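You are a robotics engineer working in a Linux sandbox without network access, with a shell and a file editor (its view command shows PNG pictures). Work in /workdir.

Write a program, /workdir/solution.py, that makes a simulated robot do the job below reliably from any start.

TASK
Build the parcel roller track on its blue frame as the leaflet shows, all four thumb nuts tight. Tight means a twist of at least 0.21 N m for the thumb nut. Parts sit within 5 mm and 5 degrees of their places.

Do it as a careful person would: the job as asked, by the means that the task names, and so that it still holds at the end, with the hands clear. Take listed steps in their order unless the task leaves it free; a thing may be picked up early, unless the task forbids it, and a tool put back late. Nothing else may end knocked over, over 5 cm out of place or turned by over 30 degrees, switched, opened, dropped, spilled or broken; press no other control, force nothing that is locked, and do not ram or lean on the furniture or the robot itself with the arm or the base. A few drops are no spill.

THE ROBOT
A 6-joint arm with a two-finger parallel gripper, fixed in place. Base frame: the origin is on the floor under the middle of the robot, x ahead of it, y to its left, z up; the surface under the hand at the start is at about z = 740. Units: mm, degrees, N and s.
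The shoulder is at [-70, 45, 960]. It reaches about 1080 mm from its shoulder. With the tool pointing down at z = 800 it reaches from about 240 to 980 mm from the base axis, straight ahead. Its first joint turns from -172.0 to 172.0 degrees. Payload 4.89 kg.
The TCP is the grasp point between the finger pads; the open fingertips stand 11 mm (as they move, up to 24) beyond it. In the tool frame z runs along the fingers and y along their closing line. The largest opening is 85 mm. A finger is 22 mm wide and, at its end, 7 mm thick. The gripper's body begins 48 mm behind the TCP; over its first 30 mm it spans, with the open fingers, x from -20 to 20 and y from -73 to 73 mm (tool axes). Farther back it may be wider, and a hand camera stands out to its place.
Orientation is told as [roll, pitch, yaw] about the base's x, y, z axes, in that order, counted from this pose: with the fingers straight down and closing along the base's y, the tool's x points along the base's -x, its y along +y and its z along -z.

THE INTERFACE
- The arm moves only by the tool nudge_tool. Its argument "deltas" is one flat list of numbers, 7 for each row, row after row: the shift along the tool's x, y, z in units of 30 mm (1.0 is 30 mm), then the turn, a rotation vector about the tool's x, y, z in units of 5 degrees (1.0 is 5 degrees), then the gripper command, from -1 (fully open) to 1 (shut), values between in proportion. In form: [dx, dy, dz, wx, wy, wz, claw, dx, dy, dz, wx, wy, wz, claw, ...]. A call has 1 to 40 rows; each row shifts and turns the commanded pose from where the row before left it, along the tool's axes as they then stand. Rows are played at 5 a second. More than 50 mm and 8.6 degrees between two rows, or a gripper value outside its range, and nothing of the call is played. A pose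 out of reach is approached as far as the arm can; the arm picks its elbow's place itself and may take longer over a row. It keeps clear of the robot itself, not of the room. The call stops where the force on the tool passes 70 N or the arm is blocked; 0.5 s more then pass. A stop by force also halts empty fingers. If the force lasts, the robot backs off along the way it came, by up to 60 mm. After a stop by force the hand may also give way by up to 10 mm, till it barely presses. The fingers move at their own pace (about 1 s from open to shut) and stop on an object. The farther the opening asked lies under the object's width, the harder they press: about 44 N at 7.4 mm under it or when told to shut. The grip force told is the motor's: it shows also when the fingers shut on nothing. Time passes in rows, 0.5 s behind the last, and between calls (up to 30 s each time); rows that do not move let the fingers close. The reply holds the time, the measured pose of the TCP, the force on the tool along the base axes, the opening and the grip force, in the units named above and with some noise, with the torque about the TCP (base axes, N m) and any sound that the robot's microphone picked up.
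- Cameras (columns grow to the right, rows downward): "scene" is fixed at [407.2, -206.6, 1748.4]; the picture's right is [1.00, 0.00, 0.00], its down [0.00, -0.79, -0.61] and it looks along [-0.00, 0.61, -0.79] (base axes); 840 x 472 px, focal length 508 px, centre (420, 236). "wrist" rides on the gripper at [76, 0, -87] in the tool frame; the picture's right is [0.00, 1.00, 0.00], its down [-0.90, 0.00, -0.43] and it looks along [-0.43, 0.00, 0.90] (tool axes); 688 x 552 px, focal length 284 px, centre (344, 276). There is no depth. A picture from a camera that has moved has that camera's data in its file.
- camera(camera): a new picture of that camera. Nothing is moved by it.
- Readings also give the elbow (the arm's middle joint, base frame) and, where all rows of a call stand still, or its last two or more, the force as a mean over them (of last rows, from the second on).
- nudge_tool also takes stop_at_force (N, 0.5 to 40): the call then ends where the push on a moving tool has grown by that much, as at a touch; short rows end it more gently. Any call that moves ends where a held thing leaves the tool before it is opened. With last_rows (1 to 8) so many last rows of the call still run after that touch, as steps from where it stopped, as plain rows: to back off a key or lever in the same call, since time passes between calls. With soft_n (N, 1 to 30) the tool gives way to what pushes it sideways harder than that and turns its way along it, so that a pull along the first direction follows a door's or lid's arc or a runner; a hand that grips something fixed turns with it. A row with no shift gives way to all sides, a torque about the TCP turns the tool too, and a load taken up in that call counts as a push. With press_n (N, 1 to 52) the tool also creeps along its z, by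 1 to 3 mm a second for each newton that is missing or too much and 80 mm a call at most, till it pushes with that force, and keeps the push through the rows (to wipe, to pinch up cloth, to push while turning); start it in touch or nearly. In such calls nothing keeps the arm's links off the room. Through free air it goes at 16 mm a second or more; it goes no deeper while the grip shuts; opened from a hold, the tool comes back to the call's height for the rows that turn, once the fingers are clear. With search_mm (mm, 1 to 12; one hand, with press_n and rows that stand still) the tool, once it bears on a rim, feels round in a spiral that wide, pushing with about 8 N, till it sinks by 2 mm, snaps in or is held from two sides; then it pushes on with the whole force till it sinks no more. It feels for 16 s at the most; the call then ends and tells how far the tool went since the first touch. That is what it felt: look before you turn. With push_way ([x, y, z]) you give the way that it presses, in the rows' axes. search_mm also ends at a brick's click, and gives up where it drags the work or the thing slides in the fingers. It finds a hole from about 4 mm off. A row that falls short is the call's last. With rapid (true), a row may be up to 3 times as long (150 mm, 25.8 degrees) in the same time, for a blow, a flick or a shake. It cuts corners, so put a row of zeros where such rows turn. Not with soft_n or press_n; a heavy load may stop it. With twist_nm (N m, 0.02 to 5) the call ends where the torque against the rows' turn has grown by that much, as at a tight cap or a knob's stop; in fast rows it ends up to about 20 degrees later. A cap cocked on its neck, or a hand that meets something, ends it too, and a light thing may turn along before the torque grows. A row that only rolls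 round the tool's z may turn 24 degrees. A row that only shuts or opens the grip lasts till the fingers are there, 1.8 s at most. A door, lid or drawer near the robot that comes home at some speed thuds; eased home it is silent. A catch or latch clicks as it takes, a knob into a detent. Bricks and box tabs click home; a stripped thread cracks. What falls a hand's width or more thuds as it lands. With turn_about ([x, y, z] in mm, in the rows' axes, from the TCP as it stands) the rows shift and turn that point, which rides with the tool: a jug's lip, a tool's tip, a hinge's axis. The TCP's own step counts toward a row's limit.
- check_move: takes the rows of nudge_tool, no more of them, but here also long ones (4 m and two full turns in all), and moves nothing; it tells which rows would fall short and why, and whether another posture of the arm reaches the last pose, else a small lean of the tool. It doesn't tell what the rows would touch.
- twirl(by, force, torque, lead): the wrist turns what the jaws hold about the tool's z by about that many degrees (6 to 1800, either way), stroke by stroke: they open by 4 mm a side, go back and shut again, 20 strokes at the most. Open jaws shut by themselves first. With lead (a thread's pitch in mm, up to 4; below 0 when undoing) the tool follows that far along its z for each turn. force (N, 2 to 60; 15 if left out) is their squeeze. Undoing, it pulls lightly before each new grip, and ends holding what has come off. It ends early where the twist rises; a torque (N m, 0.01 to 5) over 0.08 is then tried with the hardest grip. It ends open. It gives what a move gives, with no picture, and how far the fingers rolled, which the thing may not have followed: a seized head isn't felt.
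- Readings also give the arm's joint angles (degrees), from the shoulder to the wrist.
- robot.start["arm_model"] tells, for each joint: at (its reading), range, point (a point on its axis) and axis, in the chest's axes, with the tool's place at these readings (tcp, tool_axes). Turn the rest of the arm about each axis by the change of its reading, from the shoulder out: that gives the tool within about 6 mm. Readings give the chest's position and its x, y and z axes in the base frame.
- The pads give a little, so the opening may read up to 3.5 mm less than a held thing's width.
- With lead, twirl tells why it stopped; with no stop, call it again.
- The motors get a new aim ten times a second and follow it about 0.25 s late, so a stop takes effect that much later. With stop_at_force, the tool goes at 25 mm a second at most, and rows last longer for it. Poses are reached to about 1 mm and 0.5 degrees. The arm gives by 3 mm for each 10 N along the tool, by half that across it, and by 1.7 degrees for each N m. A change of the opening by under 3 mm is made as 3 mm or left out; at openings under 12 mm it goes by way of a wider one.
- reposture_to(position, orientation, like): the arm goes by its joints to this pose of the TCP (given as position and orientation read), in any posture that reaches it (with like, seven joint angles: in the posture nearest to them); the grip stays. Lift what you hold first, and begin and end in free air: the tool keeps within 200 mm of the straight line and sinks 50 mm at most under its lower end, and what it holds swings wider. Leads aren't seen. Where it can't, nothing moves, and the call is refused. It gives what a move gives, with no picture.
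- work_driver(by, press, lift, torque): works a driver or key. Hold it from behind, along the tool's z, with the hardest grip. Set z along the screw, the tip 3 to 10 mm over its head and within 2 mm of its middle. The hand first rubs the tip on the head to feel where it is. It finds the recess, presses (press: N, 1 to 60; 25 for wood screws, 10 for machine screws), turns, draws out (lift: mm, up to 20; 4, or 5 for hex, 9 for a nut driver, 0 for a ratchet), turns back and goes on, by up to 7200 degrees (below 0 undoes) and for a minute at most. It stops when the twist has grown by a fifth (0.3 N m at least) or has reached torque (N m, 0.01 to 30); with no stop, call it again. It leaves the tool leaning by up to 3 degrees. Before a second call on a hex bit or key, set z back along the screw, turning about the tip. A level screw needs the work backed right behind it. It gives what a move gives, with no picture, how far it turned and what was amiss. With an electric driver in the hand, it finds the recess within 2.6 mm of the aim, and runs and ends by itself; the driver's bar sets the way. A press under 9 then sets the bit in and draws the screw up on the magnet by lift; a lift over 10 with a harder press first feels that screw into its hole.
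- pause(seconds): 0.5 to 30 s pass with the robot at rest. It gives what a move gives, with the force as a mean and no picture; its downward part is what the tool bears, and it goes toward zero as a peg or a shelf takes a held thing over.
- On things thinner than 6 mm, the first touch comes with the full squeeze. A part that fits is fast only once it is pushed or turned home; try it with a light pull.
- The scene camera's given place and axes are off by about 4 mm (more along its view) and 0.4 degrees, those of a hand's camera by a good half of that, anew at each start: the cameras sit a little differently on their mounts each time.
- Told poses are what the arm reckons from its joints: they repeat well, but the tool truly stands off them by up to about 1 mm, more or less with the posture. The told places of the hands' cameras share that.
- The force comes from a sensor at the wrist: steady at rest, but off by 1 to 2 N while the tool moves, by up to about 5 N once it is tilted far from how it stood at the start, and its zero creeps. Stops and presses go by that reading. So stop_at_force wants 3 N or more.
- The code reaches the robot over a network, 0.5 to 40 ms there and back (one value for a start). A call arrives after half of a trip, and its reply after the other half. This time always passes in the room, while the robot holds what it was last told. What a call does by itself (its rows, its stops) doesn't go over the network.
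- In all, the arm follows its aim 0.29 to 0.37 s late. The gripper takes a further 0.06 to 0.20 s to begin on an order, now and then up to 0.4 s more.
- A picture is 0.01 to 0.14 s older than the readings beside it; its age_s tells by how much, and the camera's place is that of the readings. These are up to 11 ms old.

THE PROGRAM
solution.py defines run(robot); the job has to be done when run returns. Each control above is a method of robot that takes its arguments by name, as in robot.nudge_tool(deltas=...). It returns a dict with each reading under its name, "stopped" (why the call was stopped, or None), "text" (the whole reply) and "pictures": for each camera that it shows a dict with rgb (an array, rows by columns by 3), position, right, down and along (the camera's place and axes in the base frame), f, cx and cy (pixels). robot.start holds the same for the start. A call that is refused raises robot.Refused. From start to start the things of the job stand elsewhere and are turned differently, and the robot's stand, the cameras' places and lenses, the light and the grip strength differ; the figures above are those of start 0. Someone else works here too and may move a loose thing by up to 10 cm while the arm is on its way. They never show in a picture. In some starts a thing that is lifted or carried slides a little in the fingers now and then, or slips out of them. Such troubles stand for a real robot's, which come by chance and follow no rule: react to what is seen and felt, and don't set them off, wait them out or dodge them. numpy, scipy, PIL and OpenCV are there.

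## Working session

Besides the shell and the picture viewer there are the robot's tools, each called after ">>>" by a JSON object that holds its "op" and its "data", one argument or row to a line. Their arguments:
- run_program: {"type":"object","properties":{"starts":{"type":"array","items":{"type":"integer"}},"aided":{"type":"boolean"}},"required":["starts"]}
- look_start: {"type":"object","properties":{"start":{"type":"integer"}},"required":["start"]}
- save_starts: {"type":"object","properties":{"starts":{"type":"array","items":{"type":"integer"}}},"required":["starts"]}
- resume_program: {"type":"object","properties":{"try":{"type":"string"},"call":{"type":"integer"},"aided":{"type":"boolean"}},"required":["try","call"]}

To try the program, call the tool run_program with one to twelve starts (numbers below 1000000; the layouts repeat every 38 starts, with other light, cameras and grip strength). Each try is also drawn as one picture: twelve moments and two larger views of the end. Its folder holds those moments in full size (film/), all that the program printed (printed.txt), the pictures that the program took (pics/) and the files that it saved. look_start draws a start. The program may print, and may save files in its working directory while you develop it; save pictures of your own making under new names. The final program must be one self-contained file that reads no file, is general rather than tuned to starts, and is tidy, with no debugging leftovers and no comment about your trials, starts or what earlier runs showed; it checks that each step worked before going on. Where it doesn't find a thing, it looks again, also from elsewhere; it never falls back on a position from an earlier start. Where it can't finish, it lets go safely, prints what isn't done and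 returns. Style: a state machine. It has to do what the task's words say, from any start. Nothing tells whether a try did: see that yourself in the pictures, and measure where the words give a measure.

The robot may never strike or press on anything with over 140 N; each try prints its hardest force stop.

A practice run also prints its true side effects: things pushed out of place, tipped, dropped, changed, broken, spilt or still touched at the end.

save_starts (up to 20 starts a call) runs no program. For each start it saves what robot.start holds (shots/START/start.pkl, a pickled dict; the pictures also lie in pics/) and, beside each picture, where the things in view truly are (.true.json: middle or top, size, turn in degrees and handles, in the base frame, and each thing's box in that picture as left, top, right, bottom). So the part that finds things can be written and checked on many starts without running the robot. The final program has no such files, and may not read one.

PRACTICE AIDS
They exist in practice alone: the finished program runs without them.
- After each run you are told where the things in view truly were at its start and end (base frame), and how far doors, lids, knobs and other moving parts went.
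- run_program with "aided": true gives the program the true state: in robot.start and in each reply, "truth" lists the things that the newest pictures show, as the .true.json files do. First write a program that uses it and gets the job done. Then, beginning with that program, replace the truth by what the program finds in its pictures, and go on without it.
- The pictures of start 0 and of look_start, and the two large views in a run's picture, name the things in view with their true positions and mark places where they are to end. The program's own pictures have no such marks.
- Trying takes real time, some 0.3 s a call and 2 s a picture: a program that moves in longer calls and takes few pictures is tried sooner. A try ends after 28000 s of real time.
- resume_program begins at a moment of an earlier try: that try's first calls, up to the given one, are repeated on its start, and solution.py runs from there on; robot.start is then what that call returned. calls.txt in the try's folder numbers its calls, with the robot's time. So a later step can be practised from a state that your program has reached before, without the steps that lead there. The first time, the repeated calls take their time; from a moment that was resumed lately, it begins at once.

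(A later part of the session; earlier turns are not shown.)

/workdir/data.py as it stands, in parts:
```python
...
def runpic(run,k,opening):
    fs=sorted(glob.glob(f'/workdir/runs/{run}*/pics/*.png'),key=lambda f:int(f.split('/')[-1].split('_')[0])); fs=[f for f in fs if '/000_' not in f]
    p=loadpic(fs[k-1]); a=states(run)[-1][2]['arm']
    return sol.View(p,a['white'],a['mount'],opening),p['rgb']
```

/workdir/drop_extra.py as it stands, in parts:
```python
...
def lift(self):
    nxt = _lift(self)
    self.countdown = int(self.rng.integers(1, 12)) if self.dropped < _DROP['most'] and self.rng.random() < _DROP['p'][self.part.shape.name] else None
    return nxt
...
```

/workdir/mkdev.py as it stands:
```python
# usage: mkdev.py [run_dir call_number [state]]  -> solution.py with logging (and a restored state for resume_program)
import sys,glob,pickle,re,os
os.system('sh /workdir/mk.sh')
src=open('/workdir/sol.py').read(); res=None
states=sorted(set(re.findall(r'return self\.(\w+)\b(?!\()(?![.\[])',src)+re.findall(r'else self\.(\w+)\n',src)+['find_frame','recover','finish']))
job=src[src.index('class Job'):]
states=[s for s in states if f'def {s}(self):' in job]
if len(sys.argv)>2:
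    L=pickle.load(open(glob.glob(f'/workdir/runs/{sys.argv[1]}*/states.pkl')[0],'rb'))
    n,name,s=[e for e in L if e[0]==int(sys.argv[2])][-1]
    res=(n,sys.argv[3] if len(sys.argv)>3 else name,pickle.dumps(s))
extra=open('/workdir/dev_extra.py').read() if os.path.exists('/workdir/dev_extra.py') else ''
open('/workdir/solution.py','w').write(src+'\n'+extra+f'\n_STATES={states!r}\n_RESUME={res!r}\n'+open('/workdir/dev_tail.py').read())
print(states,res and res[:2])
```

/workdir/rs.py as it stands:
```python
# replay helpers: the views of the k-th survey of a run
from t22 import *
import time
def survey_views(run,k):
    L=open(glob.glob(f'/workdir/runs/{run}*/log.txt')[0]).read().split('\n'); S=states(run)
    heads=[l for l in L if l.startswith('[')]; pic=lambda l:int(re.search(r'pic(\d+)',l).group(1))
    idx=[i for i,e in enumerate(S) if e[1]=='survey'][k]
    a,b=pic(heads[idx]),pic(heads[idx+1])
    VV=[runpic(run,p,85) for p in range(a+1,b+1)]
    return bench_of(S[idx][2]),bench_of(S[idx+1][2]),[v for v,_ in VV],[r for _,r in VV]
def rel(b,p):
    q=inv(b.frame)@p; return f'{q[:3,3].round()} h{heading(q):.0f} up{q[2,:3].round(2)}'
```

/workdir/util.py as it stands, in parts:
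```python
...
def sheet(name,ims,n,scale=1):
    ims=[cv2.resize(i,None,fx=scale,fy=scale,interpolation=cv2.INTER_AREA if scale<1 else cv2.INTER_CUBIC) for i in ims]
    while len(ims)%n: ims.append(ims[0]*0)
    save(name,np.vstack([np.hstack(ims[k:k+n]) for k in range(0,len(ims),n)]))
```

```bash
cd /workdir; (echo "_SIM_LIMIT = 2200; _P = {'brake roller':.3,'steel roller':.25,'guide bar':.5,'thumb nut':.35,'end stop':.8}"; cat drop_extra.py) > dev_extra.py; sed -i 's/int(self.rng.integers(1, 12))/int(self.rng.integers(1, 15))/' dev_extra.py; python3 mkdev.py; rm -rf runs/0[01][0-9]_*/pics runs/02[0-9]_*/film
```

```text
['approach', 'calibrate', 'carry', 'check', 'choose', 'drag', 'find_frame', 'finish', 'lift', 'park', 'recover', 'set_in', 'start_thread', 'survey', 'take', 'tighten'] None
```

>>> {"op": "run_program", "data": {
  "starts": [202,203,204,205,206,207,208,209,210,211],
  "aided": true
}}

```text
start 202: the program ran to its end; ended at 1024 s after 576 calls; force stops 0; side effects: none; picture: runs/041_start202/film.png
truly, at the start (base frame, mm): steel roller middle [762.0, 467.0, 763.0], turned -2.0 degrees; steel roller middle [523.0, 474.0, 763.0], turned -2.0 degrees; steel roller middle [619.0, 471.0, 763.0], turned -2.0 degrees; brake roller middle [912.0, 508.0, 754.0], turned 6.0 degrees; steel roller middle [680.0, 143.0, 754.0], turned 168.0 degrees; steel roller middle [667.0, 469.0, 763.0], turned -2.0 degrees; brake roller middle [475.0, 475.0, 763.0], turned -2.0 degrees; guide bar middle [624.0, -126.0, 750.0], turned -3.0 degrees; guide bar middle [816.0, -195.0, 750.0], turned -173.0 degrees; end stop middle [653.0, -291.0, 790.0], turned -98.0 degrees; thumb nut middle [446.0, 112.0, 749.0], turned -127.0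 degrees; thumb nut middle [499.0, -347.0, 749.0], turned 86.0 degrees; thumb nut middle [455.0, 183.0, 749.0], turned -2.0 degrees; thumb nut middle [634.0, -23.0, 749.0], turned -106.0 degrees; roller cradle middle [619.0, 471.0, 754.0], turned -2.0 degrees
truly, at the end (base frame, mm): steel roller middle [640.0, 34.0, 775.0], turned -90.0 degrees; steel roller middle [640.0, 217.0, 775.0], turned -90.0 degrees; steel roller middle [640.0, 171.0, 775.0], turned -90.0 degrees; brake roller middle [639.0, -12.0, 775.0], turned -90.0 degrees; steel roller middle [640.0, 263.0, 775.0], turned -90.0 degrees; steel roller middle [640.0, 79.0, 775.0], turned -90.0 degrees; brake roller middle [641.0, 125.0, 775.0], turned -90.0 degrees; guide bar middle [729.0, 125.0, 795.0], turned 90.0 degrees; guide bar middle [553.0, 125.0, 795.0], turned -90.0 degrees; end stop middle [653.0, -291.0, 790.0], turned -98.0 degrees; thumb nut middle [728.0, 10.0, 821.0], turned -97.0 degrees; thumb nut middle [552.0, 240.0, 821.0], turned 127.0 degrees; thumb nut middle [728.0, 240.0, 821.0], turned 172.0 degrees; thumb nut middle [464.0, -95.0, 753.0], turned -90.0 degrees; slotted block middle [653.0, -291.0, 755.0], turned -98.0 degrees
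take: the fingers met something beside the brake roller
approach: the arm doesn't reach that far
approach: the arm doesn't reach that far
recover: the arm doesn't reach that far
Not fitted: thumb nut, end stop
END sim 1024s real 1172s cpu 191 calls 576 pics 194

start 203: the program ran to its end; ended at 360 s after 213 calls; force stops 0; side effects: none; picture: runs/041_start203/film.png
truly, at the start (base frame, mm): steel roller middle [313.0, 912.0, 754.0], turned 31.0 degrees; steel roller middle [266.0, 418.0, 754.0], turned -137.0 degrees; steel roller middle [163.0, 703.0, 763.0], turned 42.0 degrees; brake roller middle [234.0, 767.0, 763.0], turned 42.0 degrees; steel roller middle [409.0, 489.0, 754.0], turned 177.0 degrees; steel roller middle [199.0, 735.0, 763.0], turned 42.0 degrees; brake roller middle [57.0, 607.0, 763.0], turned 42.0 degrees; guide bar middle [612.0, 311.0, 750.0], turned 43.0 degrees; guide bar middle [632.0, 267.0, 750.0], turned 45.0 degrees; end stop middle [679.0, 161.0, 790.0], turned -59.0 degrees; thumb nut middle [526.0, 430.0, 749.0], turned -155.0 degrees; thumb nut middle [408.0, 262.0, 749.0], turned 124.0 degrees; thumb nut middle [590.0, 81.0, 749.0], turned 179.0 degrees; thumb nut middle [486.0, 134.0, 749.0], turned 72.0 degrees; roller cradle middle [163.0, 703.0, 754.0], turned 42.0 degrees
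truly, at the end (base frame, mm): steel roller middle [313.0, 912.0, 754.0], turned 31.0 degrees; steel roller middle [266.0, 418.0, 754.0], turned -137.0 degrees; steel roller middle [163.0, 703.0, 763.0], turned 42.0 degrees; brake roller middle [435.0, 471.0, 775.0], turned -45.0 degrees; steel roller middle [509.0, 600.0, 754.0], turned -135.0 degrees; steel roller middle [199.0, 735.0, 763.0], turned 42.0 degrees; brake roller middle [65.0, 602.0, 776.0], turned 39.0 degrees; guide bar middle [612.0, 311.0, 750.0], turned 43.0 degrees; guide bar middle [632.0, 267.0, 750.0], turned 45.0 degrees; end stop middle [679.0, 161.0, 790.0], turned -59.0 degrees; thumb nut middle [605.0, 499.0, 749.0], turned -155.0 degrees; thumb nut middle [408.0, 262.0, 749.0], turned 124.0 degrees; thumb nut middle [590.0, 81.0, 749.0], turned 179.0 degrees; thumb nut middle [486.0, 134.0, 749.0], turned 72.0 degrees; leaflet middle [691.0, 640.0, 873.0], turned -48.0 degrees; roller cradle middle [163.0, 703.0, 754.0], turned 42.0 degrees
lift: stopped in row 8: the held thing left the tool; the commanded pose is now th
approach: the brake roller isn't where it was
approach: the brake roller isn't where it was
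approach: the brake roller isn't where it was
Not fitted: brake roller, steel roller, steel roller, steel roller, steel roller, steel roller, guide bar, gui
END sim 360s real 403s cpu 64 calls 213 pics 84

start 204: the program ran to its end; ended at 1158 s after 653 calls; force stops 0; side effects: none; picture: runs/041_start204/film.png
truly, at the start (base frame, mm): steel roller middle [367.0, 890.0, 754.0], turned 101.0 degrees; steel roller middle [88.0, 710.0, 763.0], turned 39.0 degrees; steel roller middle [163.0, 770.0, 763.0], turned 39.0 degrees; brake roller middle [237.0, 830.0, 763.0], turned 39.0 degrees; steel roller middle [314.0, 516.0, 754.0], turned -92.0 degrees; steel roller middle [200.0, 800.0, 763.0], turned 39.0 degrees; brake roller middle [51.0, 680.0, 763.0], turned 39.0 degrees; guide bar middle [503.0, 286.0, 750.0], turned -134.0 degrees; guide bar middle [660.0, 346.0, 750.0], turned -130.0 degrees; end stop middle [692.0, 255.0, 790.0], turned -48.0 degrees; thumb nut middle [551.0, 100.0, 749.0], turned -123.0 degrees; thumb nut middle [602.0, 165.0, 749.0], turned 82.0 degrees; thumb nut middle [680.0, 66.0, 749.0], turned -88.0 degrees; thumb nut middle [492.0, 192.0, 749.0], turned -68.0 degrees; slotted block middle [692.0, 255.0, 755.0], turned -48.0 degrees
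truly, at the end (base frame, mm): steel roller middle [429.0, 405.0, 775.0], turned 135.0 degrees; steel roller middle [299.0, 535.0, 775.0], turned -45.0 degrees; steel roller middle [332.0, 503.0, 775.0], turned -45.0 degrees; brake roller middle [462.0, 373.0, 775.0], turned -45.0 degrees; steel roller middle [267.0, 568.0, 775.0], turned 135.0 degrees; steel roller middle [397.0, 438.0, 775.0], turned -45.0 degrees; brake roller middle [364.0, 470.0, 775.0], turned -45.0 degrees; guide bar middle [427.0, 533.0, 795.0], turned -45.0 degrees; guide bar middle [302.0, 408.0, 795.0], turned -45.0 degrees; end stop middle [489.0, 347.0, 794.0], turned 135.0 degrees; thumb nut middle [345.0, 614.0, 821.0], turned 83.0 degrees; thumb nut middle [383.0, 327.0, 821.0], turned -53.0 degrees; thumb nut middle [221.0, 489.0, 821.0], turned -7.0 degrees; thumb nut middle [508.0, 451.0, 821.0], turned -53.0 degrees; leaflet middle [562.0, 660.0, 873.0], turned -50.0 degrees; roller cradle middle [163.0, 770.0, 754.0], turned 39.0 degrees
park: stopped in row 5: the held thing left the tool; the commanded pose is now th
carry: stopped in row 7: the held thing left the tool; the commanded pose is now t
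lift: stopped in row 8: the held thing left the tool; the commanded pose is now th
The track is built and its four thumb nuts are tight.
END sim 1158s real 1266s cpu 222 calls 653 pics 225

start 205: the program ran to its end; ended at 1235 s after 735 calls; force stops 0; side effects: none; picture: runs/041_start205/film.png
truly, at the start (base frame, mm): steel roller middle [715.0, 572.0, 763.0], turned -2.0 degrees; steel roller middle [476.0, 578.0, 763.0], turned -2.0 degrees; steel roller middle [571.0, 575.0, 763.0], turned -2.0 degrees; brake roller middle [586.0, 266.0, 754.0], turned 168.0 degrees; steel roller middle [524.0, 577.0, 763.0], turned -2.0 degrees; steel roller middle [619.0, 574.0, 763.0], turned -2.0 degrees; brake roller middle [428.0, 579.0, 763.0], turned -2.0 degrees; guide bar middle [630.0, -13.0, 750.0], turned -1.0 degrees; guide bar middle [555.0, -53.0, 750.0], turned 0.0 degrees; end stop middle [674.0, -135.0, 790.0], turned -103.0 degrees; thumb nut middle [389.0, 82.0, 749.0], turned 65.0 degrees; thumb nut middle [656.0, -272.0, 749.0], turned -56.0 degrees; thumb nut middle [640.0, 124.0, 749.0], turned -49.0 degrees; thumb nut middle [428.0, 144.0, 749.0], turned -145.0 degrees; slotted block middle [674.0, -135.0, 755.0], turned -103.0 degrees
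truly, at the end (base frame, mm): steel roller middle [590.0, 133.0, 775.0], turned -90.0 degrees; steel roller middle [590.0, 363.0, 775.0], turned 90.0 degrees; steel roller middle [590.0, 271.0, 775.0], turned -90.0 degrees; brake roller middle [590.0, 225.0, 775.0], turned 90.0 degrees; steel roller middle [590.0, 317.0, 775.0], turned -90.0 degrees; steel roller middle [590.0, 179.0, 775.0], turned -90.0 degrees; brake roller middle [590.0, 87.0, 775.0], turned -90.0 degrees; guide bar middle [679.0, 225.0, 795.0], turned 90.0 degrees; guide bar middle [503.0, 225.0, 795.0], turned 90.0 degrees; end stop middle [589.0, 50.0, 794.0], turned -90.0 degrees; thumb nut middle [678.0, 110.0, 821.0], turned 82.0 degrees; thumb nut middle [678.0, 340.0, 821.0], turned -142.0 degrees; thumb nut middle [502.0, 110.0, 821.0], turned 127.0 degrees; thumb nut middle [502.0, 340.0, 821.0], turned -98.0 degrees; leaflet middle [889.0, 258.0, 873.0], turned -82.0 degrees; roller cradle middle [571.0, 575.0, 754.0], turned -2.0 degrees
The track is built and its four thumb nuts are tight.
END sim 1236s real 1332s cpu 197 calls 735 pics 255

start 206: the program ran to its end; ended at 910 s after 511 calls; force stops 0; side effects: none; picture: runs/041_start206/film.png
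truly, at the start (base frame, mm): steel roller middle [836.0, 356.0, 754.0], turned 76.0 degrees; steel roller middle [505.0, 305.0, 763.0], turned 2.0 degrees; steel roller middle [601.0, 308.0, 763.0], turned 2.0 degrees; brake roller middle [788.0, 258.0, 758.0], turned -87.0 degrees; steel roller middle [553.0, 306.0, 763.0], turned 2.0 degrees; steel roller middle [649.0, 309.0, 763.0], turned 2.0 degrees; brake roller middle [457.0, 303.0, 763.0], turned 2.0 degrees; guide bar middle [547.0, -241.0, 750.0], turned -5.0 degrees; guide bar middle [554.0, -310.0, 750.0], turned -6.0 degrees; end stop middle [651.0, -405.0, 790.0], turned -85.0 degrees; thumb nut middle [475.0, -398.0, 749.0], turned 36.0 degrees; thumb nut middle [628.0, -26.0, 749.0], turned -130.0 degrees; thumb nut middle [466.0, -82.0, 749.0], turned -129.0 degrees; thumb nut middle [758.0, -347.0, 749.0], turned 59.0 degrees; roller cradle middle [601.0, 308.0, 754.0], turned 2.0 degrees
truly, at the end (base frame, mm): steel roller middle [591.0, 67.0, 775.0], turned 90.0 degrees; steel roller middle [590.0, 114.0, 775.0], turned -90.0 degrees; steel roller middle [590.0, -71.0, 775.0], turned 90.0 degrees; brake roller middle [590.0, -163.0, 775.0], turned -90.0 degrees; steel roller middle [591.0, 21.0, 775.0], turned -90.0 degrees; steel roller middle [590.0, -117.0, 775.0], turned -90.0 degrees; brake roller middle [590.0, -25.0, 775.0], turned -90.0 degrees; guide bar middle [502.0, -25.0, 795.0], turned 90.0 degrees; guide bar middle [679.0, -24.0, 795.0], turned 90.0 degrees; end stop middle [651.0, -405.0, 790.0], turned -85.0 degrees; thumb nut middle [678.0, 90.0, 821.0], turned -98.0 degrees; thumb nut middle [644.0, 43.0, 788.0], turned 166.0 degrees; thumb nut middle [502.0,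 90.0, 821.0], turned 172.0 degrees; thumb nut middle [678.0, -140.0, 821.0], turned 38.0 degrees; leaflet middle [882.0, -74.0, 873.0], turned -87.0 degrees; roller cradle middle [601.0, 308.0, 754.0], turned 2.0 degrees
lift: stopped in row 6: the held thing left the tool; the commanded pose is now th
choose: no thumb nut can be taken
choose: no thumb nut can be taken
choose: no thumb nut can be taken
choose: no thumb nut can be taken
Not fitted: thumb nut, end stop
END sim 910s real 989s cpu 183 calls 511 pics 178

start 207: the program ran to its end; ended at 1241 s after 753 calls; force stops 0; side effects: none; picture: runs/041_start207/film.png
truly, at the start (base frame, mm): steel roller middle [311.0, 810.0, 757.0], turned 114.0 degrees; steel roller middle [68.0, 603.0, 763.0], turned 41.0 degrees; steel roller middle [140.0, 667.0, 763.0], turned 41.0 degrees; brake roller middle [211.0, 730.0, 763.0], turned 41.0 degrees; steel roller middle [104.0, 635.0, 763.0], turned 41.0 degrees; steel roller middle [175.0, 698.0, 763.0], turned 41.0 degrees; brake roller middle [32.0, 572.0, 763.0], turned 41.0 degrees; guide bar middle [511.0, 240.0, 750.0], turned 48.0 degrees; guide bar middle [716.0, 301.0, 750.0], turned 44.0 degrees; end stop middle [692.0, 108.0, 790.0], turned -65.0 degrees; thumb nut middle [367.0, 307.0, 749.0], turned 144.0 degrees; thumb nut middle [573.0, 17.0, 749.0], turned 12.0 degrees; thumb nut middle [525.0, 75.0, 749.0], turned -179.0 degrees; thumb nut middle [543.0, 159.0, 749.0], turned 150.0 degrees; roller cradle middle [140.0, 667.0, 754.0], turned 41.0 degrees
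truly, at the end (base frame, mm): steel roller middle [331.0, 432.0, 775.0], turned -45.0 degrees; steel roller middle [268.0, 499.0, 775.0], turned 135.0 degrees; steel roller middle [397.0, 367.0, 775.0], turned -45.0 degrees; brake roller middle [462.0, 302.0, 775.0], turned -45.0 degrees; steel roller middle [299.0, 465.0, 775.0], turned -45.0 degrees; steel roller middle [429.0, 335.0, 775.0], turned -45.0 degrees; brake roller middle [364.0, 399.0, 775.0], turned -45.0 degrees; guide bar middle [427.0, 462.0, 795.0], turned 135.0 degrees; guide bar middle [301.0, 337.0, 795.0], turned -45.0 degrees; end stop middle [488.0, 277.0, 794.0], turned -45.0 degrees; thumb nut middle [383.0, 256.0, 821.0], turned 38.0 degrees; thumb nut middle [345.0, 543.0, 821.0], turned -97.0 degrees; thumb nut middle [508.0, 380.0, 821.0], turned 128.0 degrees; slotted block middle [692.0, 108.0, 755.0], turned -65.0 degrees; leaflet middle [637.0, 581.0, 873.0], turned -41.0 degrees
carry: stopped in row 4: the held thing left the tool; the commanded pose is now t
carry: stopped in row 6: the held thing left the tool; the commanded pose is now t
lift: stopped in row 6: the held thing left the tool; the commanded pose is now th
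approach: the guide bar isn't where it was
lift: stopped in row 8: the held thing left the tool; the commanded pose is now th
set_in: the thumb nut sits askew in the fingers
check: the arm doesn't reach that far
recover: the arm doesn't reach that far
recover: the arm doesn't reach that far
recover: the arm doesn't reach that far
Not fitted: end stop
END sim 1241s real 1299s cpu 187 calls 753 pics 257

start 208: the program ran to its end; ended at 1389 s after 804 calls; force stops 0; side effects: none; picture: runs/041_start208/film.png
truly, at the start (base frame, mm): steel roller middle [339.0, 888.0, 754.0], turned 74.0 degrees; steel roller middle [67.0, 597.0, 763.0], turned 48.0 degrees; steel roller middle [389.0, 484.0, 754.0], turned 21.0 degrees; brake roller middle [196.0, 738.0, 763.0], turned 48.0 degrees; steel roller middle [99.0, 632.0, 763.0], turned 48.0 degrees; steel roller middle [164.0, 703.0, 763.0], turned 48.0 degrees; brake roller middle [35.0, 562.0, 763.0], turned 48.0 degrees; guide bar middle [569.0, 269.0, 750.0], turned 40.0 degrees; guide bar middle [643.0, 251.0, 750.0], turned 50.0 degrees; end stop middle [666.0, 145.0, 790.0], turned -60.0 degrees; thumb nut middle [286.0, 331.0, 749.0], turned 11.0 degrees; thumb nut middle [362.0, 212.0, 749.0], turned -11.0 degrees; thumb nut middle [550.0, 477.0, 749.0], turned 7.0 degrees; thumb nut middle [776.0, 237.0, 749.0], turned 51.0 degrees; roller cradle middle [132.0, 668.0, 754.0], turned 48.0 degrees
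truly, at the end (base frame, mm): steel roller middle [464.0, 370.0, 775.0], turned -45.0 degrees; steel roller middle [335.0, 500.0, 775.0], turned -45.0 degrees; steel roller middle [302.0, 533.0, 775.0], turned -45.0 degrees; brake roller middle [400.0, 435.0, 775.0], turned 135.0 degrees; steel roller middle [367.0, 468.0, 775.0], turned -45.0 degrees; steel roller middle [432.0, 403.0, 775.0], turned -45.0 degrees; brake roller middle [497.0, 337.0, 775.0], turned -45.0 degrees; guide bar middle [462.0, 497.0, 795.0], turned 135.0 degrees; guide bar middle [337.0, 373.0, 795.0], turned -45.0 degrees; end stop middle [666.0, 145.0, 790.0], turned -60.0 degrees; thumb nut middle [145.0, 464.0, 753.0], turned -176.0 degrees; thumb nut middle [543.0, 416.0, 821.0], turned -8.0 degrees; thumb nut middle [256.0, 454.0, 821.0], turned -53.0 degrees; thumb nut middle [380.0, 578.0, 821.0], turned -98.0 degrees; roller cradle middle [127.0, 673.0, 754.0], turned 47.0 degrees
lift: stopped in row 7: the held thing left the tool; the commanded pose is now th
lift: stopped in row 2: the held thing left the tool; the commanded pose is now th
lift: stopped in row 8: the held thing left the tool; the commanded pose is now th
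lift: stopped in row 7: the held thing left the tool; the commanded pose is now th
park: stopped in row 40: the held thing left the tool; the commanded pose is now t
park: the arm doesn't reach that far
recover: the arm doesn't reach that far
recover: the arm doesn't reach that far
Not fitted: thumb nut, end stop
END sim 1389s real 1433s cpu 219 calls 804 pics 281

start 209: the program ran to its end; ended at 433 s after 231 calls; force stops 0; side effects: none; picture: runs/041_start209/film.png
truly, at the start (base frame, mm): steel roller middle [778.0, -241.0, 763.0], turned -52.0 degrees; steel roller middle [630.0, -54.0, 763.0], turned -52.0 degrees; steel roller middle [689.0, -129.0, 763.0], turned -52.0 degrees; brake roller middle [749.0, -204.0, 763.0], turned -52.0 degrees; steel roller middle [659.0, -91.0, 763.0], turned -52.0 degrees; steel roller middle [719.0, -166.0, 763.0], turned -52.0 degrees; brake roller middle [600.0, -17.0, 763.0], turned -52.0 degrees; guide bar middle [218.0, -488.0, 750.0], turned 125.0 degrees; guide bar middle [284.0, -721.0, 750.0], turned -133.0 degrees; end stop middle [128.0, -566.0, 790.0], turned -127.0 degrees; thumb nut middle [12.0, -501.0, 749.0], turned -3.0 degrees; thumb nut middle [24.0, -601.0, 749.0], turned 69.0 degrees; thumb nut middle [452.0, -481.0, 749.0], turned 105.0 degrees; thumb nut middle [132.0, -747.0, 749.0], turned -161.0 degrees; roller cradle middle [689.0, -129.0, 754.0], turned -52.0 degrees
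truly, at the end (base frame, mm): steel roller middle [778.0, -241.0, 763.0], turned -52.0 degrees; steel roller middle [630.0, -54.0, 763.0], turned -52.0 degrees; steel roller middle [689.0, -129.0, 763.0], turned -52.0 degrees; brake roller middle [547.0, -216.0, 754.0], turned -134.0 degrees; steel roller middle [659.0, -91.0, 763.0], turned -52.0 degrees; steel roller middle [719.0, -166.0, 763.0], turned -52.0 degrees; brake roller middle [460.0, -393.0, 754.0], turned -45.0 degrees; guide bar middle [218.0, -488.0, 750.0], turned 125.0 degrees; guide bar middle [284.0, -721.0, 750.0], turned -133.0 degrees; end stop middle [128.0, -566.0, 790.0], turned -127.0 degrees; thumb nut middle [12.0, -501.0, 749.0], turned -3.0 degrees; thumb nut middle [24.0, -601.0, 749.0], turned 69.0 degrees; thumb nut middle [452.0, -481.0, 749.0], turned 105.0 degrees; thumb nut middle [132.0, -747.0, 749.0], turned -161.0 degrees; leaflet middle [621.0, -602.0, 873.0], turned -135.0 degrees; slotted block middle [128.0, -566.0, 755.0], turned -127.0 degrees
set_in: the brake roller doesn't go in
set_in: the brake roller doesn't go in
lift: stopped in row 8: the held thing left the tool; the commanded pose is now th
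Not fitted: brake roller, brake roller, steel roller, steel roller, steel roller, steel roller, steel roller, 
END sim 433s real 527s cpu 115 calls 231 pics 85

start 210: the program ran to its end; ended at 643 s after 355 calls; force stops 0; side effects: none; picture: runs/041_start210/film.png
truly, at the start (base frame, mm): steel roller middle [216.0, 849.0, 757.0], turned -161.0 degrees; steel roller middle [294.0, 486.0, 754.0], turned 64.0 degrees; steel roller middle [195.0, 388.0, 754.0], turned 60.0 degrees; brake roller middle [158.0, 775.0, 763.0], turned 45.0 degrees; steel roller middle [57.0, 673.0, 763.0], turned 45.0 degrees; steel roller middle [125.0, 741.0, 763.0], turned 45.0 degrees; brake roller middle [-11.0, 605.0, 763.0], turned 45.0 degrees; guide bar middle [533.0, 283.0, 750.0], turned 45.0 degrees; guide bar middle [557.0, 218.0, 750.0], turned 35.0 degrees; end stop middle [696.0, 201.0, 790.0], turned -57.0 degrees; thumb nut middle [310.0, 320.0, 749.0], turned 158.0 degrees; thumb nut middle [452.0, 366.0, 749.0], turned 2.0 degrees; thumb nut middle [613.0, 39.0, 749.0], turned 69.0 degrees; thumb nut middle [696.0, 447.0, 749.0], turned -137.0 degrees; leaflet middle [544.0, 678.0, 873.0], turned -31.0 degrees; roller cradle middle [91.0, 707.0, 754.0], turned 45.0 degrees
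truly, at the end (base frame, mm): steel roller middle [429.0, 405.0, 775.0], turned 135.0 degrees; steel roller middle [267.0, 568.0, 775.0], turned 135.0 degrees; steel roller middle [298.0, 535.0, 775.0], turned -45.0 degrees; brake roller middle [461.0, 373.0, 775.0], turned -45.0 degrees; steel roller middle [331.0, 503.0, 775.0], turned -45.0 degrees; steel roller middle [397.0, 438.0, 775.0], turned -45.0 degrees; brake roller middle [364.0, 470.0, 775.0], turned -45.0 degrees; guide bar middle [533.0, 283.0, 750.0], turned 45.0 degrees; guide bar middle [545.0, 250.0, 750.0], turned 45.0 degrees; end stop middle [696.0, 201.0, 790.0], turned -57.0 degrees; thumb nut middle [310.0, 320.0, 749.0], turned 158.0 degrees; thumb nut middle [392.0, 244.0, 749.0], turned 2.0 degrees; thumb nut middle [613.0, 39.0, 749.0], turned 69.0 degrees; thumb nut middle [696.0, 447.0, 749.0], turned -137.0 degrees; leaflet middle [544.0, 678.0, 873.0], turned -31.0 degrees; roller cradle middle [91.0, 707.0, 754.0], turned 45.0 degrees
take: the fingers met something beside the guide bar
take: the fingers met something beside the guide bar
take: the fingers met something beside the guide bar
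Not fitted: guide bar, guide bar, thumb nut, thumb nut, thumb nut, thumb nut, end stop
END sim 643s real 745s cpu 123 calls 355 pics 130

start 211: the program ran to its end; ended at 659 s after 287 calls; force stops 0; side effects: none; picture: runs/041_start211/film.png
truly, at the start (base frame, mm): steel roller middle [739.0, -504.0, 754.0], turned -178.0 degrees; steel roller middle [462.0, -195.0, 763.0], turned -52.0 degrees; steel roller middle [522.0, -270.0, 763.0], turned -52.0 degrees; brake roller middle [581.0, -345.0, 763.0], turned -52.0 degrees; steel roller middle [492.0, -233.0, 763.0], turned -52.0 degrees; steel roller middle [551.0, -308.0, 763.0], turned -52.0 degrees; brake roller middle [432.0, -158.0, 763.0], turned -52.0 degrees; guide bar middle [147.0, -643.0, 750.0], turned -48.0 degrees; guide bar middle [127.0, -687.0, 750.0], turned -45.0 degrees; end stop middle [112.0, -785.0, 790.0], turned -132.0 degrees; thumb nut middle [-25.0, -745.0, 749.0], turned -50.0 degrees; thumb nut middle [234.0, -897.0, 749.0], turned -105.0 degrees; thumb nut middle [29.0, -688.0, 749.0], turned 97.0 degrees; thumb nut middle [-136.0, -709.0, 749.0], turned 146.0 degrees; roller cradle middle [522.0, -270.0, 754.0], turned -52.0 degrees
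truly, at the end (base frame, mm): steel roller middle [958.0, -388.0, 754.0], turned 18.0 degrees; steel roller middle [426.0, -408.0, 775.0], turned -135.0 degrees; steel roller middle [522.0, -270.0, 763.0], turned -52.0 degrees; brake roller middle [232.0, -603.0, 775.0], turned -135.0 degrees; steel roller middle [492.0, -233.0, 763.0], turned -52.0 degrees; steel roller middle [551.0, -308.0, 763.0], turned -52.0 degrees; brake roller middle [329.0, -506.0, 775.0], turned -135.0 degrees; guide bar middle [147.0, -643.0, 750.0], turned -48.0 degrees; guide bar middle [127.0, -687.0, 750.0], turned -45.0 degrees; end stop middle [112.0, -785.0, 790.0], turned -132.0 degrees; thumb nut middle [-25.0, -745.0, 749.0], turned -50.0 degrees; thumb nut middle [234.0, -897.0, 749.0], turned -105.0 degrees; thumb nut middle [29.0, -688.0, 749.0], turned 97.0 degrees; thumb nut middle [-136.0, -709.0, 749.0], turned 146.0 degrees; leaflet middle [472.0, -765.0, 873.0], turned -129.0 degrees; roller cradle middle [522.0, -270.0, 754.0], turned -52.0 degrees
park: there is no free way past the leaflet
park: there is no free way past the leaflet
park: there is no free way past the leaflet
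Not fitted: steel roller, steel roller, steel roller, steel roller, guide bar, guide bar, thumb nut, thumb nut
END sim 659s real 906s cpu 251 calls 287 pics 113
```

```bash
cd /workdir; show(){ echo "=== $1"; tail -n $2 runs/041_start$1/log.txt | sed 's/the commanded pose.*//; s/ cpu[0-9]*//' | grep -v "in_seat\|^\[.*\(recover\|choose\)" | cut -c1-${3:-165}; }; show 203 42; show 209 75
```

```text
=== 203
[193s #112 pic39] approach brake roller [-364. -172.   23.]
      follow brake roller True [ 0.17 -0.05  0.   -0.   -0.   -0.15] agree 0.89/154
      follow brake roller True [ 0.02  0.15 -0.01  0.    0.   -0.01] agree 0.86/154
[200s #116 pic41] take brake roller [-364. -172.   23.]
      #118 nudge_tool {'stop_at_force': 8} rows=10 z=779.2 F=[-0.1, 0.0, -0.5] T=[0.0, -0.03, 0.02] w=38.0 
      feel touch=False left=0.7 before [-0.11 -0.1  -0.52 -0.12  0.02  0.04] after [ 0.17  0.43 -0.66 -0.15  0.13  0.05]
[206s #120 pic41] lift brake roller [-364. -172.   23.]
      #121 nudge_tool {'stop_at_force': 20} rows=8 z=814.6 F=[-0.4, -0.6, -3.0] T=[0.08, -0.06, 0.0] w=27.5 
      feel touch=False left=0.9 before [ 0.08  0.29 -0.61 -0.22  0.12  0.04] after [ 0.23  0.42 -0.91 -0.12  0.02  0.04]
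      pic42 in hand True [ 0.1  -0.32 -0.16  0.   -0.02  0.  ] agree 0.85/95 w=27.5 F=[0.0, -0.4, -2.8]
[209s #123 pic42] carry brake roller [-364. -172.   58.]
carry: the arm stopped on its way: DROP: the held thing left the tool
[212s #125 pic42] survey brake roller [-364. -172.   58.]
      review brake roller [-3.77 -2.73 -0.    0.   -0.   -1.61] agree 0.41 0.39/154
      fallen brake roller [-356. -169.   39.] 174 up [-0.14 -0.    0.99] agree 0.90
[244s #147 pic53] approach brake roller [-356. -169.   39.]
      follow brake roller True [-2.8  -0.26  0.07 -0.   -0.    0.08] agree 0.58/154
      follow brake roller True [ 6.18 -0.03 -0.2   0.01 -0.01 -0.09] agree 0.55/154
      follow brake roller True [-1.59  0.06 -0.01 -0.   -0.    0.15] agree 0.62/154
      follow brake roller False [ 0. -0.  0.  0.  0. -0.] agree 0.29/154
approach: the brake roller isn't where it was
[270s #157 pic57] survey brake roller [-358. -168.   38.]
[302s #179 pic68] approach brake roller [-356. -169.   38.]
      follow brake roller True [-0.86 -0.26  0.15  0.   -0.01  0.05] agree 0.59/154
      follow brake roller False [ 0.  0.  0.  0.  0. -0.] agree 0.46/154
approach: the brake roller isn't where it was
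[312s #184 pic70] survey brake roller [-355. -169.   39.]
[345s #206 pic81] approach brake roller [-356. -169.   39.]
      follow brake roller True [ 2.65 -0.24 -0.01 -0.   -0.    0.1 ] agree 0.61/154
      follow brake roller False [ 0.  0.  0.  0. -0.  0.] agree 0.25/154
approach: the brake roller isn't where it was
[356s #210 pic83] finish brake roller [-358. -168.   38.]
Not fitted: brake roller, steel roller, steel roller, steel roller, steel roller, steel roller, guide bar, guide bar, thumb nut, thumb nut, thumb nut, thumb nut, end
END sim 360s real 403s 64 calls 213 pics 84
=== 209
      pic42 in hand True [-0.1  -0.01 -0.03  0.   -0.14  0.02] agree 0.83/94 w=27.6 F=[0.4, -0.2, -2.3]
      pic43 in hand True [ 0.01  0.   -0.01  0.   -0.08  0.01] agree 0.79/94 w=27.6 F=[0.2, 0.5, -1.4]
      #109 nudge_tool {'stop_at_force': 6} rows=7 z=797.5 F=[0.3, 0.2, -1.8] T=[-0.02, 0.04, -0.01] w=27.6 stopped in row 7: touch
      feel touch=True left=6.9 before [-0.03  0.79 -0.39  0.11  0.11  0.12] after [ 0.07  0.07 -6.89  0.11 -0.49  0.02]
set_in: the brake roller doesn't go in
[217s #110 pic43] lift brake roller [-0. -0. 58.]
      #111 nudge_tool {'stop_at_force': 20} rows=8 z=861.5 F=[-0.1, 0.2, -2.1] T=[-0.02, 0.01, -0.01] w=27.6 
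      feel touch=False left=0.4 before [ 0.37  0.35 -0.15 -0.15 -0.07  0.02] after [ 0.44  0.42 -0.35 -0.15 -0.07  0.02]
      pic44 in hand True [-0.02  0.   -0.09  0.   -0.15 -0.01] agree 1.00/94 w=27.6 F=[0.1, 0.1, -2.1]
[221s #113 pic44] park brake roller [ -0.  -2. 104.]
      #116 nudge_tool {'stop_at_force': 4} rows=7 z=771.2 F=[-0.1, -0.1, -1.6] T=[0.02, -0.01, 0.0] w=27.6 stopped in row 7: touch
      feel touch=True left=1.8 before [ 1.15 -0.41 -0.25 -0.05  0.08 -0.  ] after [ 0.69 -0.35 -1.76 -0.05 -0.02 -0.  ]
[231s #118 pic44] survey brake roller [-220.    0.   14.]
[263s #140 pic55] approach brake roller [-219.   -0.   14.]
      follow brake roller True [-0.25 -0.12  0.01 -0.   -0.   -0.03] agree 0.99/154
      follow brake roller True [ 0.23  0.07  0.03  0.   -0.    0.04] agree 0.99/154
[291s #144 pic57] take brake roller [-219.   -0.   14.]
      #146 nudge_tool {'stop_at_force': 8} rows=10 z=769.8 F=[0.2, 0.1, 0.2] T=[-0.01, 0.03, 0.01] w=38.1 
      feel touch=False left=0.2 before [-0.56 -0.41 -0.16  0.13  0.03 -0.11] after [-0.14  0.06 -0.19  0.16  0.03 -0.13]
[297s #148 pic57] lift brake roller [-219.   -0.   14.]
      #149 nudge_tool {'stop_at_force': 20} rows=8 z=804.7 F=[0.3, 0.4, -1.8] T=[-0.06, 0.03, -0.01] w=27.6 
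      feel touch=False left=0.1 before [-0.22  0.05 -0.09  0.13  0.03 -0.21] after [-0.44 -0.31 -0.09  0.13  0.03 -0.11]
      pic58 in hand True [-0.18  0.    0.01 -0.   -0.    0.07] agree 1.00/94 w=27.6 F=[0.4, 0.2, -2.1]
[301s #151 pic58] carry brake roller [-218.   -0.   49.]
[304s #152 pic58] set_in brake roller [-218.   -0.   49.]
      pic59 in hand True [-0.01  0.03 -0.02  0.    0.02 -0.01] agree 0.85/95 w=27.6 F=[0.5, 0.5, -1.7]
      pic60 in hand True [ 0.03  0.    0.04 -0.   -0.08  0.01] agree 0.80/94 w=27.6 F=[0.2, 0.6, -1.6]
      #157 nudge_tool {'stop_at_force': 6} rows=7 z=796.8 F=[-0.1, 0.3, -0.6] T=[-0.04, -0.02, 0.01] w=27.6 stopped in row 7: touch
      feel touch=True left=7.4 before [ 0.07 -0.51  0.71 -0.28 -0.    0.19] after [-0.2  -0.53 -7.39 -0.08 -0.2   0.19]
      pic61 in hand True [-0.07 -0.01 -0.   -0.   -0.16 -0.03] agree 0.83/94 w=27.6 F=[0.2, 0.4, -2.2]
      pic62 in hand True [ 0.03  0.01  0.01 -0.   -0.12  0.02] agree 0.80/93 w=27.6 F=[0.0, 0.4, -1.4]
      #163 nudge_tool {'stop_at_force': 6} rows=7 z=796.4 F=[0.2, 0.1, -1.8] T=[-0.02, 0.03, -0.01] w=27.6 stopped in row 7: touch
      feel touch=True left=7.0 before [ 0.14 -0.05 -0.03  0.1   0.25  0.15] after [ 0.26 -0.14 -7.03  0.   -0.35  0.15]
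      pic63 in hand True [-0.09 -0.   -0.02  0.   -0.2  -0.06] agree 0.84/93 w=27.6 F=[0.5, 0.2, -2.3]
      pic64 in hand True [ 0.03  0.01 -0.01  0.   -0.14  0.02] agree 0.80/93 w=27.6 F=[0.0, 0.6, -1.6]
      #169 nudge_tool {'stop_at_force': 6} rows=7 z=795.7 F=[0.1, 0.3, -1.2] T=[-0.05, 0.05, 0.0] w=27.6 stopped in row 7: touch
      feel touch=True left=6.3 before [-0.5  -0.02  0.02  0.23 -0.1  -0.09] after [ 0.71 -0.17 -6.27  0.03 -0.5   0.01]
      pic65 in hand True [-0.08 -0.   -0.04  0.   -0.24 -0.07] agree 0.98/93 w=27.6 F=[0.2, 0.2, -2.5]
      pic66 in hand True [ 0.03  0.   -0.02  0.   -0.16  0.01] agree 0.82/93 w=27.6 F=[0.8, 0.2, -1.3]
      #175 nudge_tool {'stop_at_force': 6} rows=7 z=797.1 F=[0.3, 0.4, -1.5] T=[0.0, -0.01, -0.04] w=27.6 stopped in row 7: touch
      feel touch=True left=7.6 before [-0.08  0.13 -0.09 -0.05  0.21 -0.29] after [-0.29  0.18 -7.6  -0.05  0.22 -0.19]
      pic67 in hand True [ 0.08  0.    0.01 -0.   -0.16  0.  ] agree 0.98/93 w=27.6 F=[0.5, -0.1, -2.4]
      pic68 in hand True [ 0.01  0.    0.02 -0.   -0.1   0.01] agree 0.95/93 w=27.6 F=[0.2, 0.3, -1.8]
      #181 nudge_tool {'stop_at_force': 6} rows=7 z=796.5 F=[-0.4, 0.3, 0.2] T=[-0.09, -0.04, -0.01] w=27.6 stopped in row 7: touch
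      feel touch=True left=7.0 before [-0.1   0.02 -0.21 -0.03  0.09  0.1 ] after [-0.09  0.   -7.01  0.07 -0.11  0.1 ]
      pic69 in hand True [-0.07  0.   -0.3   0.   -0.16  0.09] agree 0.86/93 w=27.6 F=[0.6, 0.2, -2.2]
      pic70 in hand True [ 0.04  0.   -0.22  0.   -0.14  0.03] agree 0.84/93 w=27.6 F=[0.4, 0.1, -1.2]
      #187 nudge_tool {'stop_at_force': 6} rows=7 z=797.5 F=[-0.5, -0.4, -1.0] T=[-0.05, -0.03, -0.06] w=27.6 stopped in row 7: touch
      feel touch=True left=7.6 before [ 0.16  0.35 -0.24 -0.18 -0.15 -0.02] after [-0.12  0.54 -7.65  0.02 -0.45  0.08]
set_in: the brake roller doesn't go in
[344s #188 pic70] lift brake roller [-0.  0. 57.]
      #189 nudge_tool {'stop_at_force': 20} rows=8 z=860.8 F=[0.1, 0.4, -2.0] T=[-0.06, 0.01, -0.01] w=27.6 
      feel touch=False left=0.4 before [ 0.13  0.05 -0.11  0.02 -0.04 -0.02] after [-0.29 -0.09 -0.43  0.02 -0.04 -0.02]
      pic71 in hand True [ 0.01  0.   -0.28  0.   -0.19 -0.01] agree 1.00/93 w=27.6 F=[0.0, 0.4, -1.9]
[347s #191 pic71] park brake roller [  0.  -1. 104.]
      #194 nudge_tool {'stop_at_force': 4} rows=7 z=771.1 F=[0.5, 0.5, -1.7] T=[-0.05, 0.06, 0.01] w=27.6 stopped in row 7: touch
      feel touch=True left=2.1 before [ 0.21  0.34  0.35  0.17 -0.21  0.  ] after [ 0.64  0.4  -2.04  0.17 -0.11  0.  ]
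[357s #196 pic71] survey brake roller [-220.    0.   14.]
[390s #218 pic82] approach brake roller [-221.   -0.   14.]
      follow brake roller True [ 0.01 -0.11  0.01  0.   -0.    0.01] agree 0.99/154
      follow brake roller True [-0.08 -0.01  0.02  0.   -0.    0.04] agree 0.99/154
[419s #222 pic84] take brake roller [-221.   -0.   14.]
      #224 nudge_tool {'stop_at_force': 8} rows=10 z=770.9 F=[0.4, 0.6, 0.4] T=[-0.07, 0.06, 0.01] w=38.4 
      feel touch=False left=1.1 before [-0.13  0.54 -0.49 -0.03 -0.    0.05] after [-0.31  0.53 -1.13 -0.04 -0.    0.07]
[426s #226 pic84] lift brake roller [-221.   -0.   14.]
      #227 nudge_tool {'stop_at_force': 20} rows=8 z=806.2 F=[0.3, 0.8, 0.1] T=[-0.11, 0.05, -0.01] w=0.0 stopped in row 8: the held thing left the tool; 
lift: the arm stopped on its way: stopped in row 8: the held thing left the tool; 
[428s #227 pic84] finish brake roller [-221.   -0.   14.]
Not fitted: brake roller, brake roller, steel roller, steel roller, steel roller, steel roller, steel roller, guide bar, guide bar, thumb nut, thumb nut, thumb nut, 
END sim 433s real 527s 115 calls 231 pics 85
```

```bash
cd /workdir; head -n 40 runs/041_start209/log.txt | sed 's/the commanded pose.*//; s/ cpu[0-9]*//' | cut -c1-140 | grep -v "nudge\|feel"; cat > t34.py <<'E'
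from rs import *
import sys
def show(run,pics,name='s.png',n=3):
    ims=[]
    for k in pics: ims.append(runpic(run,k,40)[1])
    sheet(name,pad(ims,688,552),n)
if __name__=='__main__':
    ims=[runpic(a.split(':')[0],int(a.split(':')[1]),40)[1] for a in sys.argv[1:]]
    sheet('s.png',pad(ims,688,552),min(len(ims),2 if len(ims)<5 else 3))
E
python3 t34.py 041_start209:43 041_start209:45 041_start203:57 041_start203:55
```

```text
[0s #0 pic0] find_frame  
[5s #3 pic2] calibrate  
[24s #15 pic8] survey  
[45s #27 pic14] choose  
[45s #27 pic14] approach brake roller [-387. -104.   23.]
      follow brake roller True [ 0.23  0.33  0.    0.   -0.   -0.04] agree 0.92/154
      follow brake roller True [-0.01  0.18  0.    0.   -0.   -0.  ] agree 0.89/154
[77s #31 pic16] take brake roller [-388. -105.   23.]
[84s #35 pic16] lift brake roller [-388. -105.   23.]
      pic17 in hand True [ 0.12  0.01 -0.01  0.   -0.05 -0.05] agree 0.83/92 w=27.6 F=[0.0, -0.2, -2.2]
[88s #38 pic17] carry brake roller [-388. -104.   57.]
carry: the arm stopped on its way: DROP: the held thing left the tool
[92s #39 pic17] recover brake roller [-388. -104.   57.]
[93s #40 pic17] survey brake roller [-388. -104.   57.]
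      review brake roller [ 1.88 -0.57  0.    0.    0.   -0.1 ] agree 0.23 0.11/232
      fallen brake roller [-22.  62.  14.] 179 up [0. 0. 1.] agree 0.95
[125s #62 pic28] choose brake roller [-388. -104.   57.]
[125s #62 pic28] approach brake roller [-360.  133.   23.]
      follow brake roller True [ 0.1  -0.17 -0.01  0.    0.    0.02] agree 0.91/154
      follow brake roller True [ 0.01  0.06 -0.02 -0.    0.   -0.03] agree 0.85/154
[163s #66 pic30] take brake roller [-360.  133.   23.]
[170s #70 pic30] lift brake roller [-360.  133.   23.]
      pic31 in hand True [ 0.02 -0.01 -0.23  0.   -0.05 -0.01] agree 0.84/96 w=27.6 F=[0.1, -0.2, -2.2]
[173s #73 pic31] carry brake roller [-361.  133.   57.]
[177s #74 pic31] set_in brake roller [-361.  133.   57.]
      pic32 in hand True [ 0.01  0.02 -0.22  0.   -0.01 -0.02] agree 0.85/96 w=27.6 F=[0.6, -0.2, -1.7]
      pic33 in hand True [ 0.04 -0.01 -0.07  0.   -0.08 -0.01] agree 0.80/96 w=27.6 F=[0.2, 0.0, -1.6]
      pic34 in hand True [-0.02 -0.01 -0.07  0.   -0.1  -0.02] agree 0.83/96 w=27.6 F=[0.0, -0.1, -1.8]
      pic35 in hand True [ 0.03  0.   -0.02  0.   -0.1   0.01] agree 0.80/96 w=27.6 F=[0.5, 0.1, -1.9]
```

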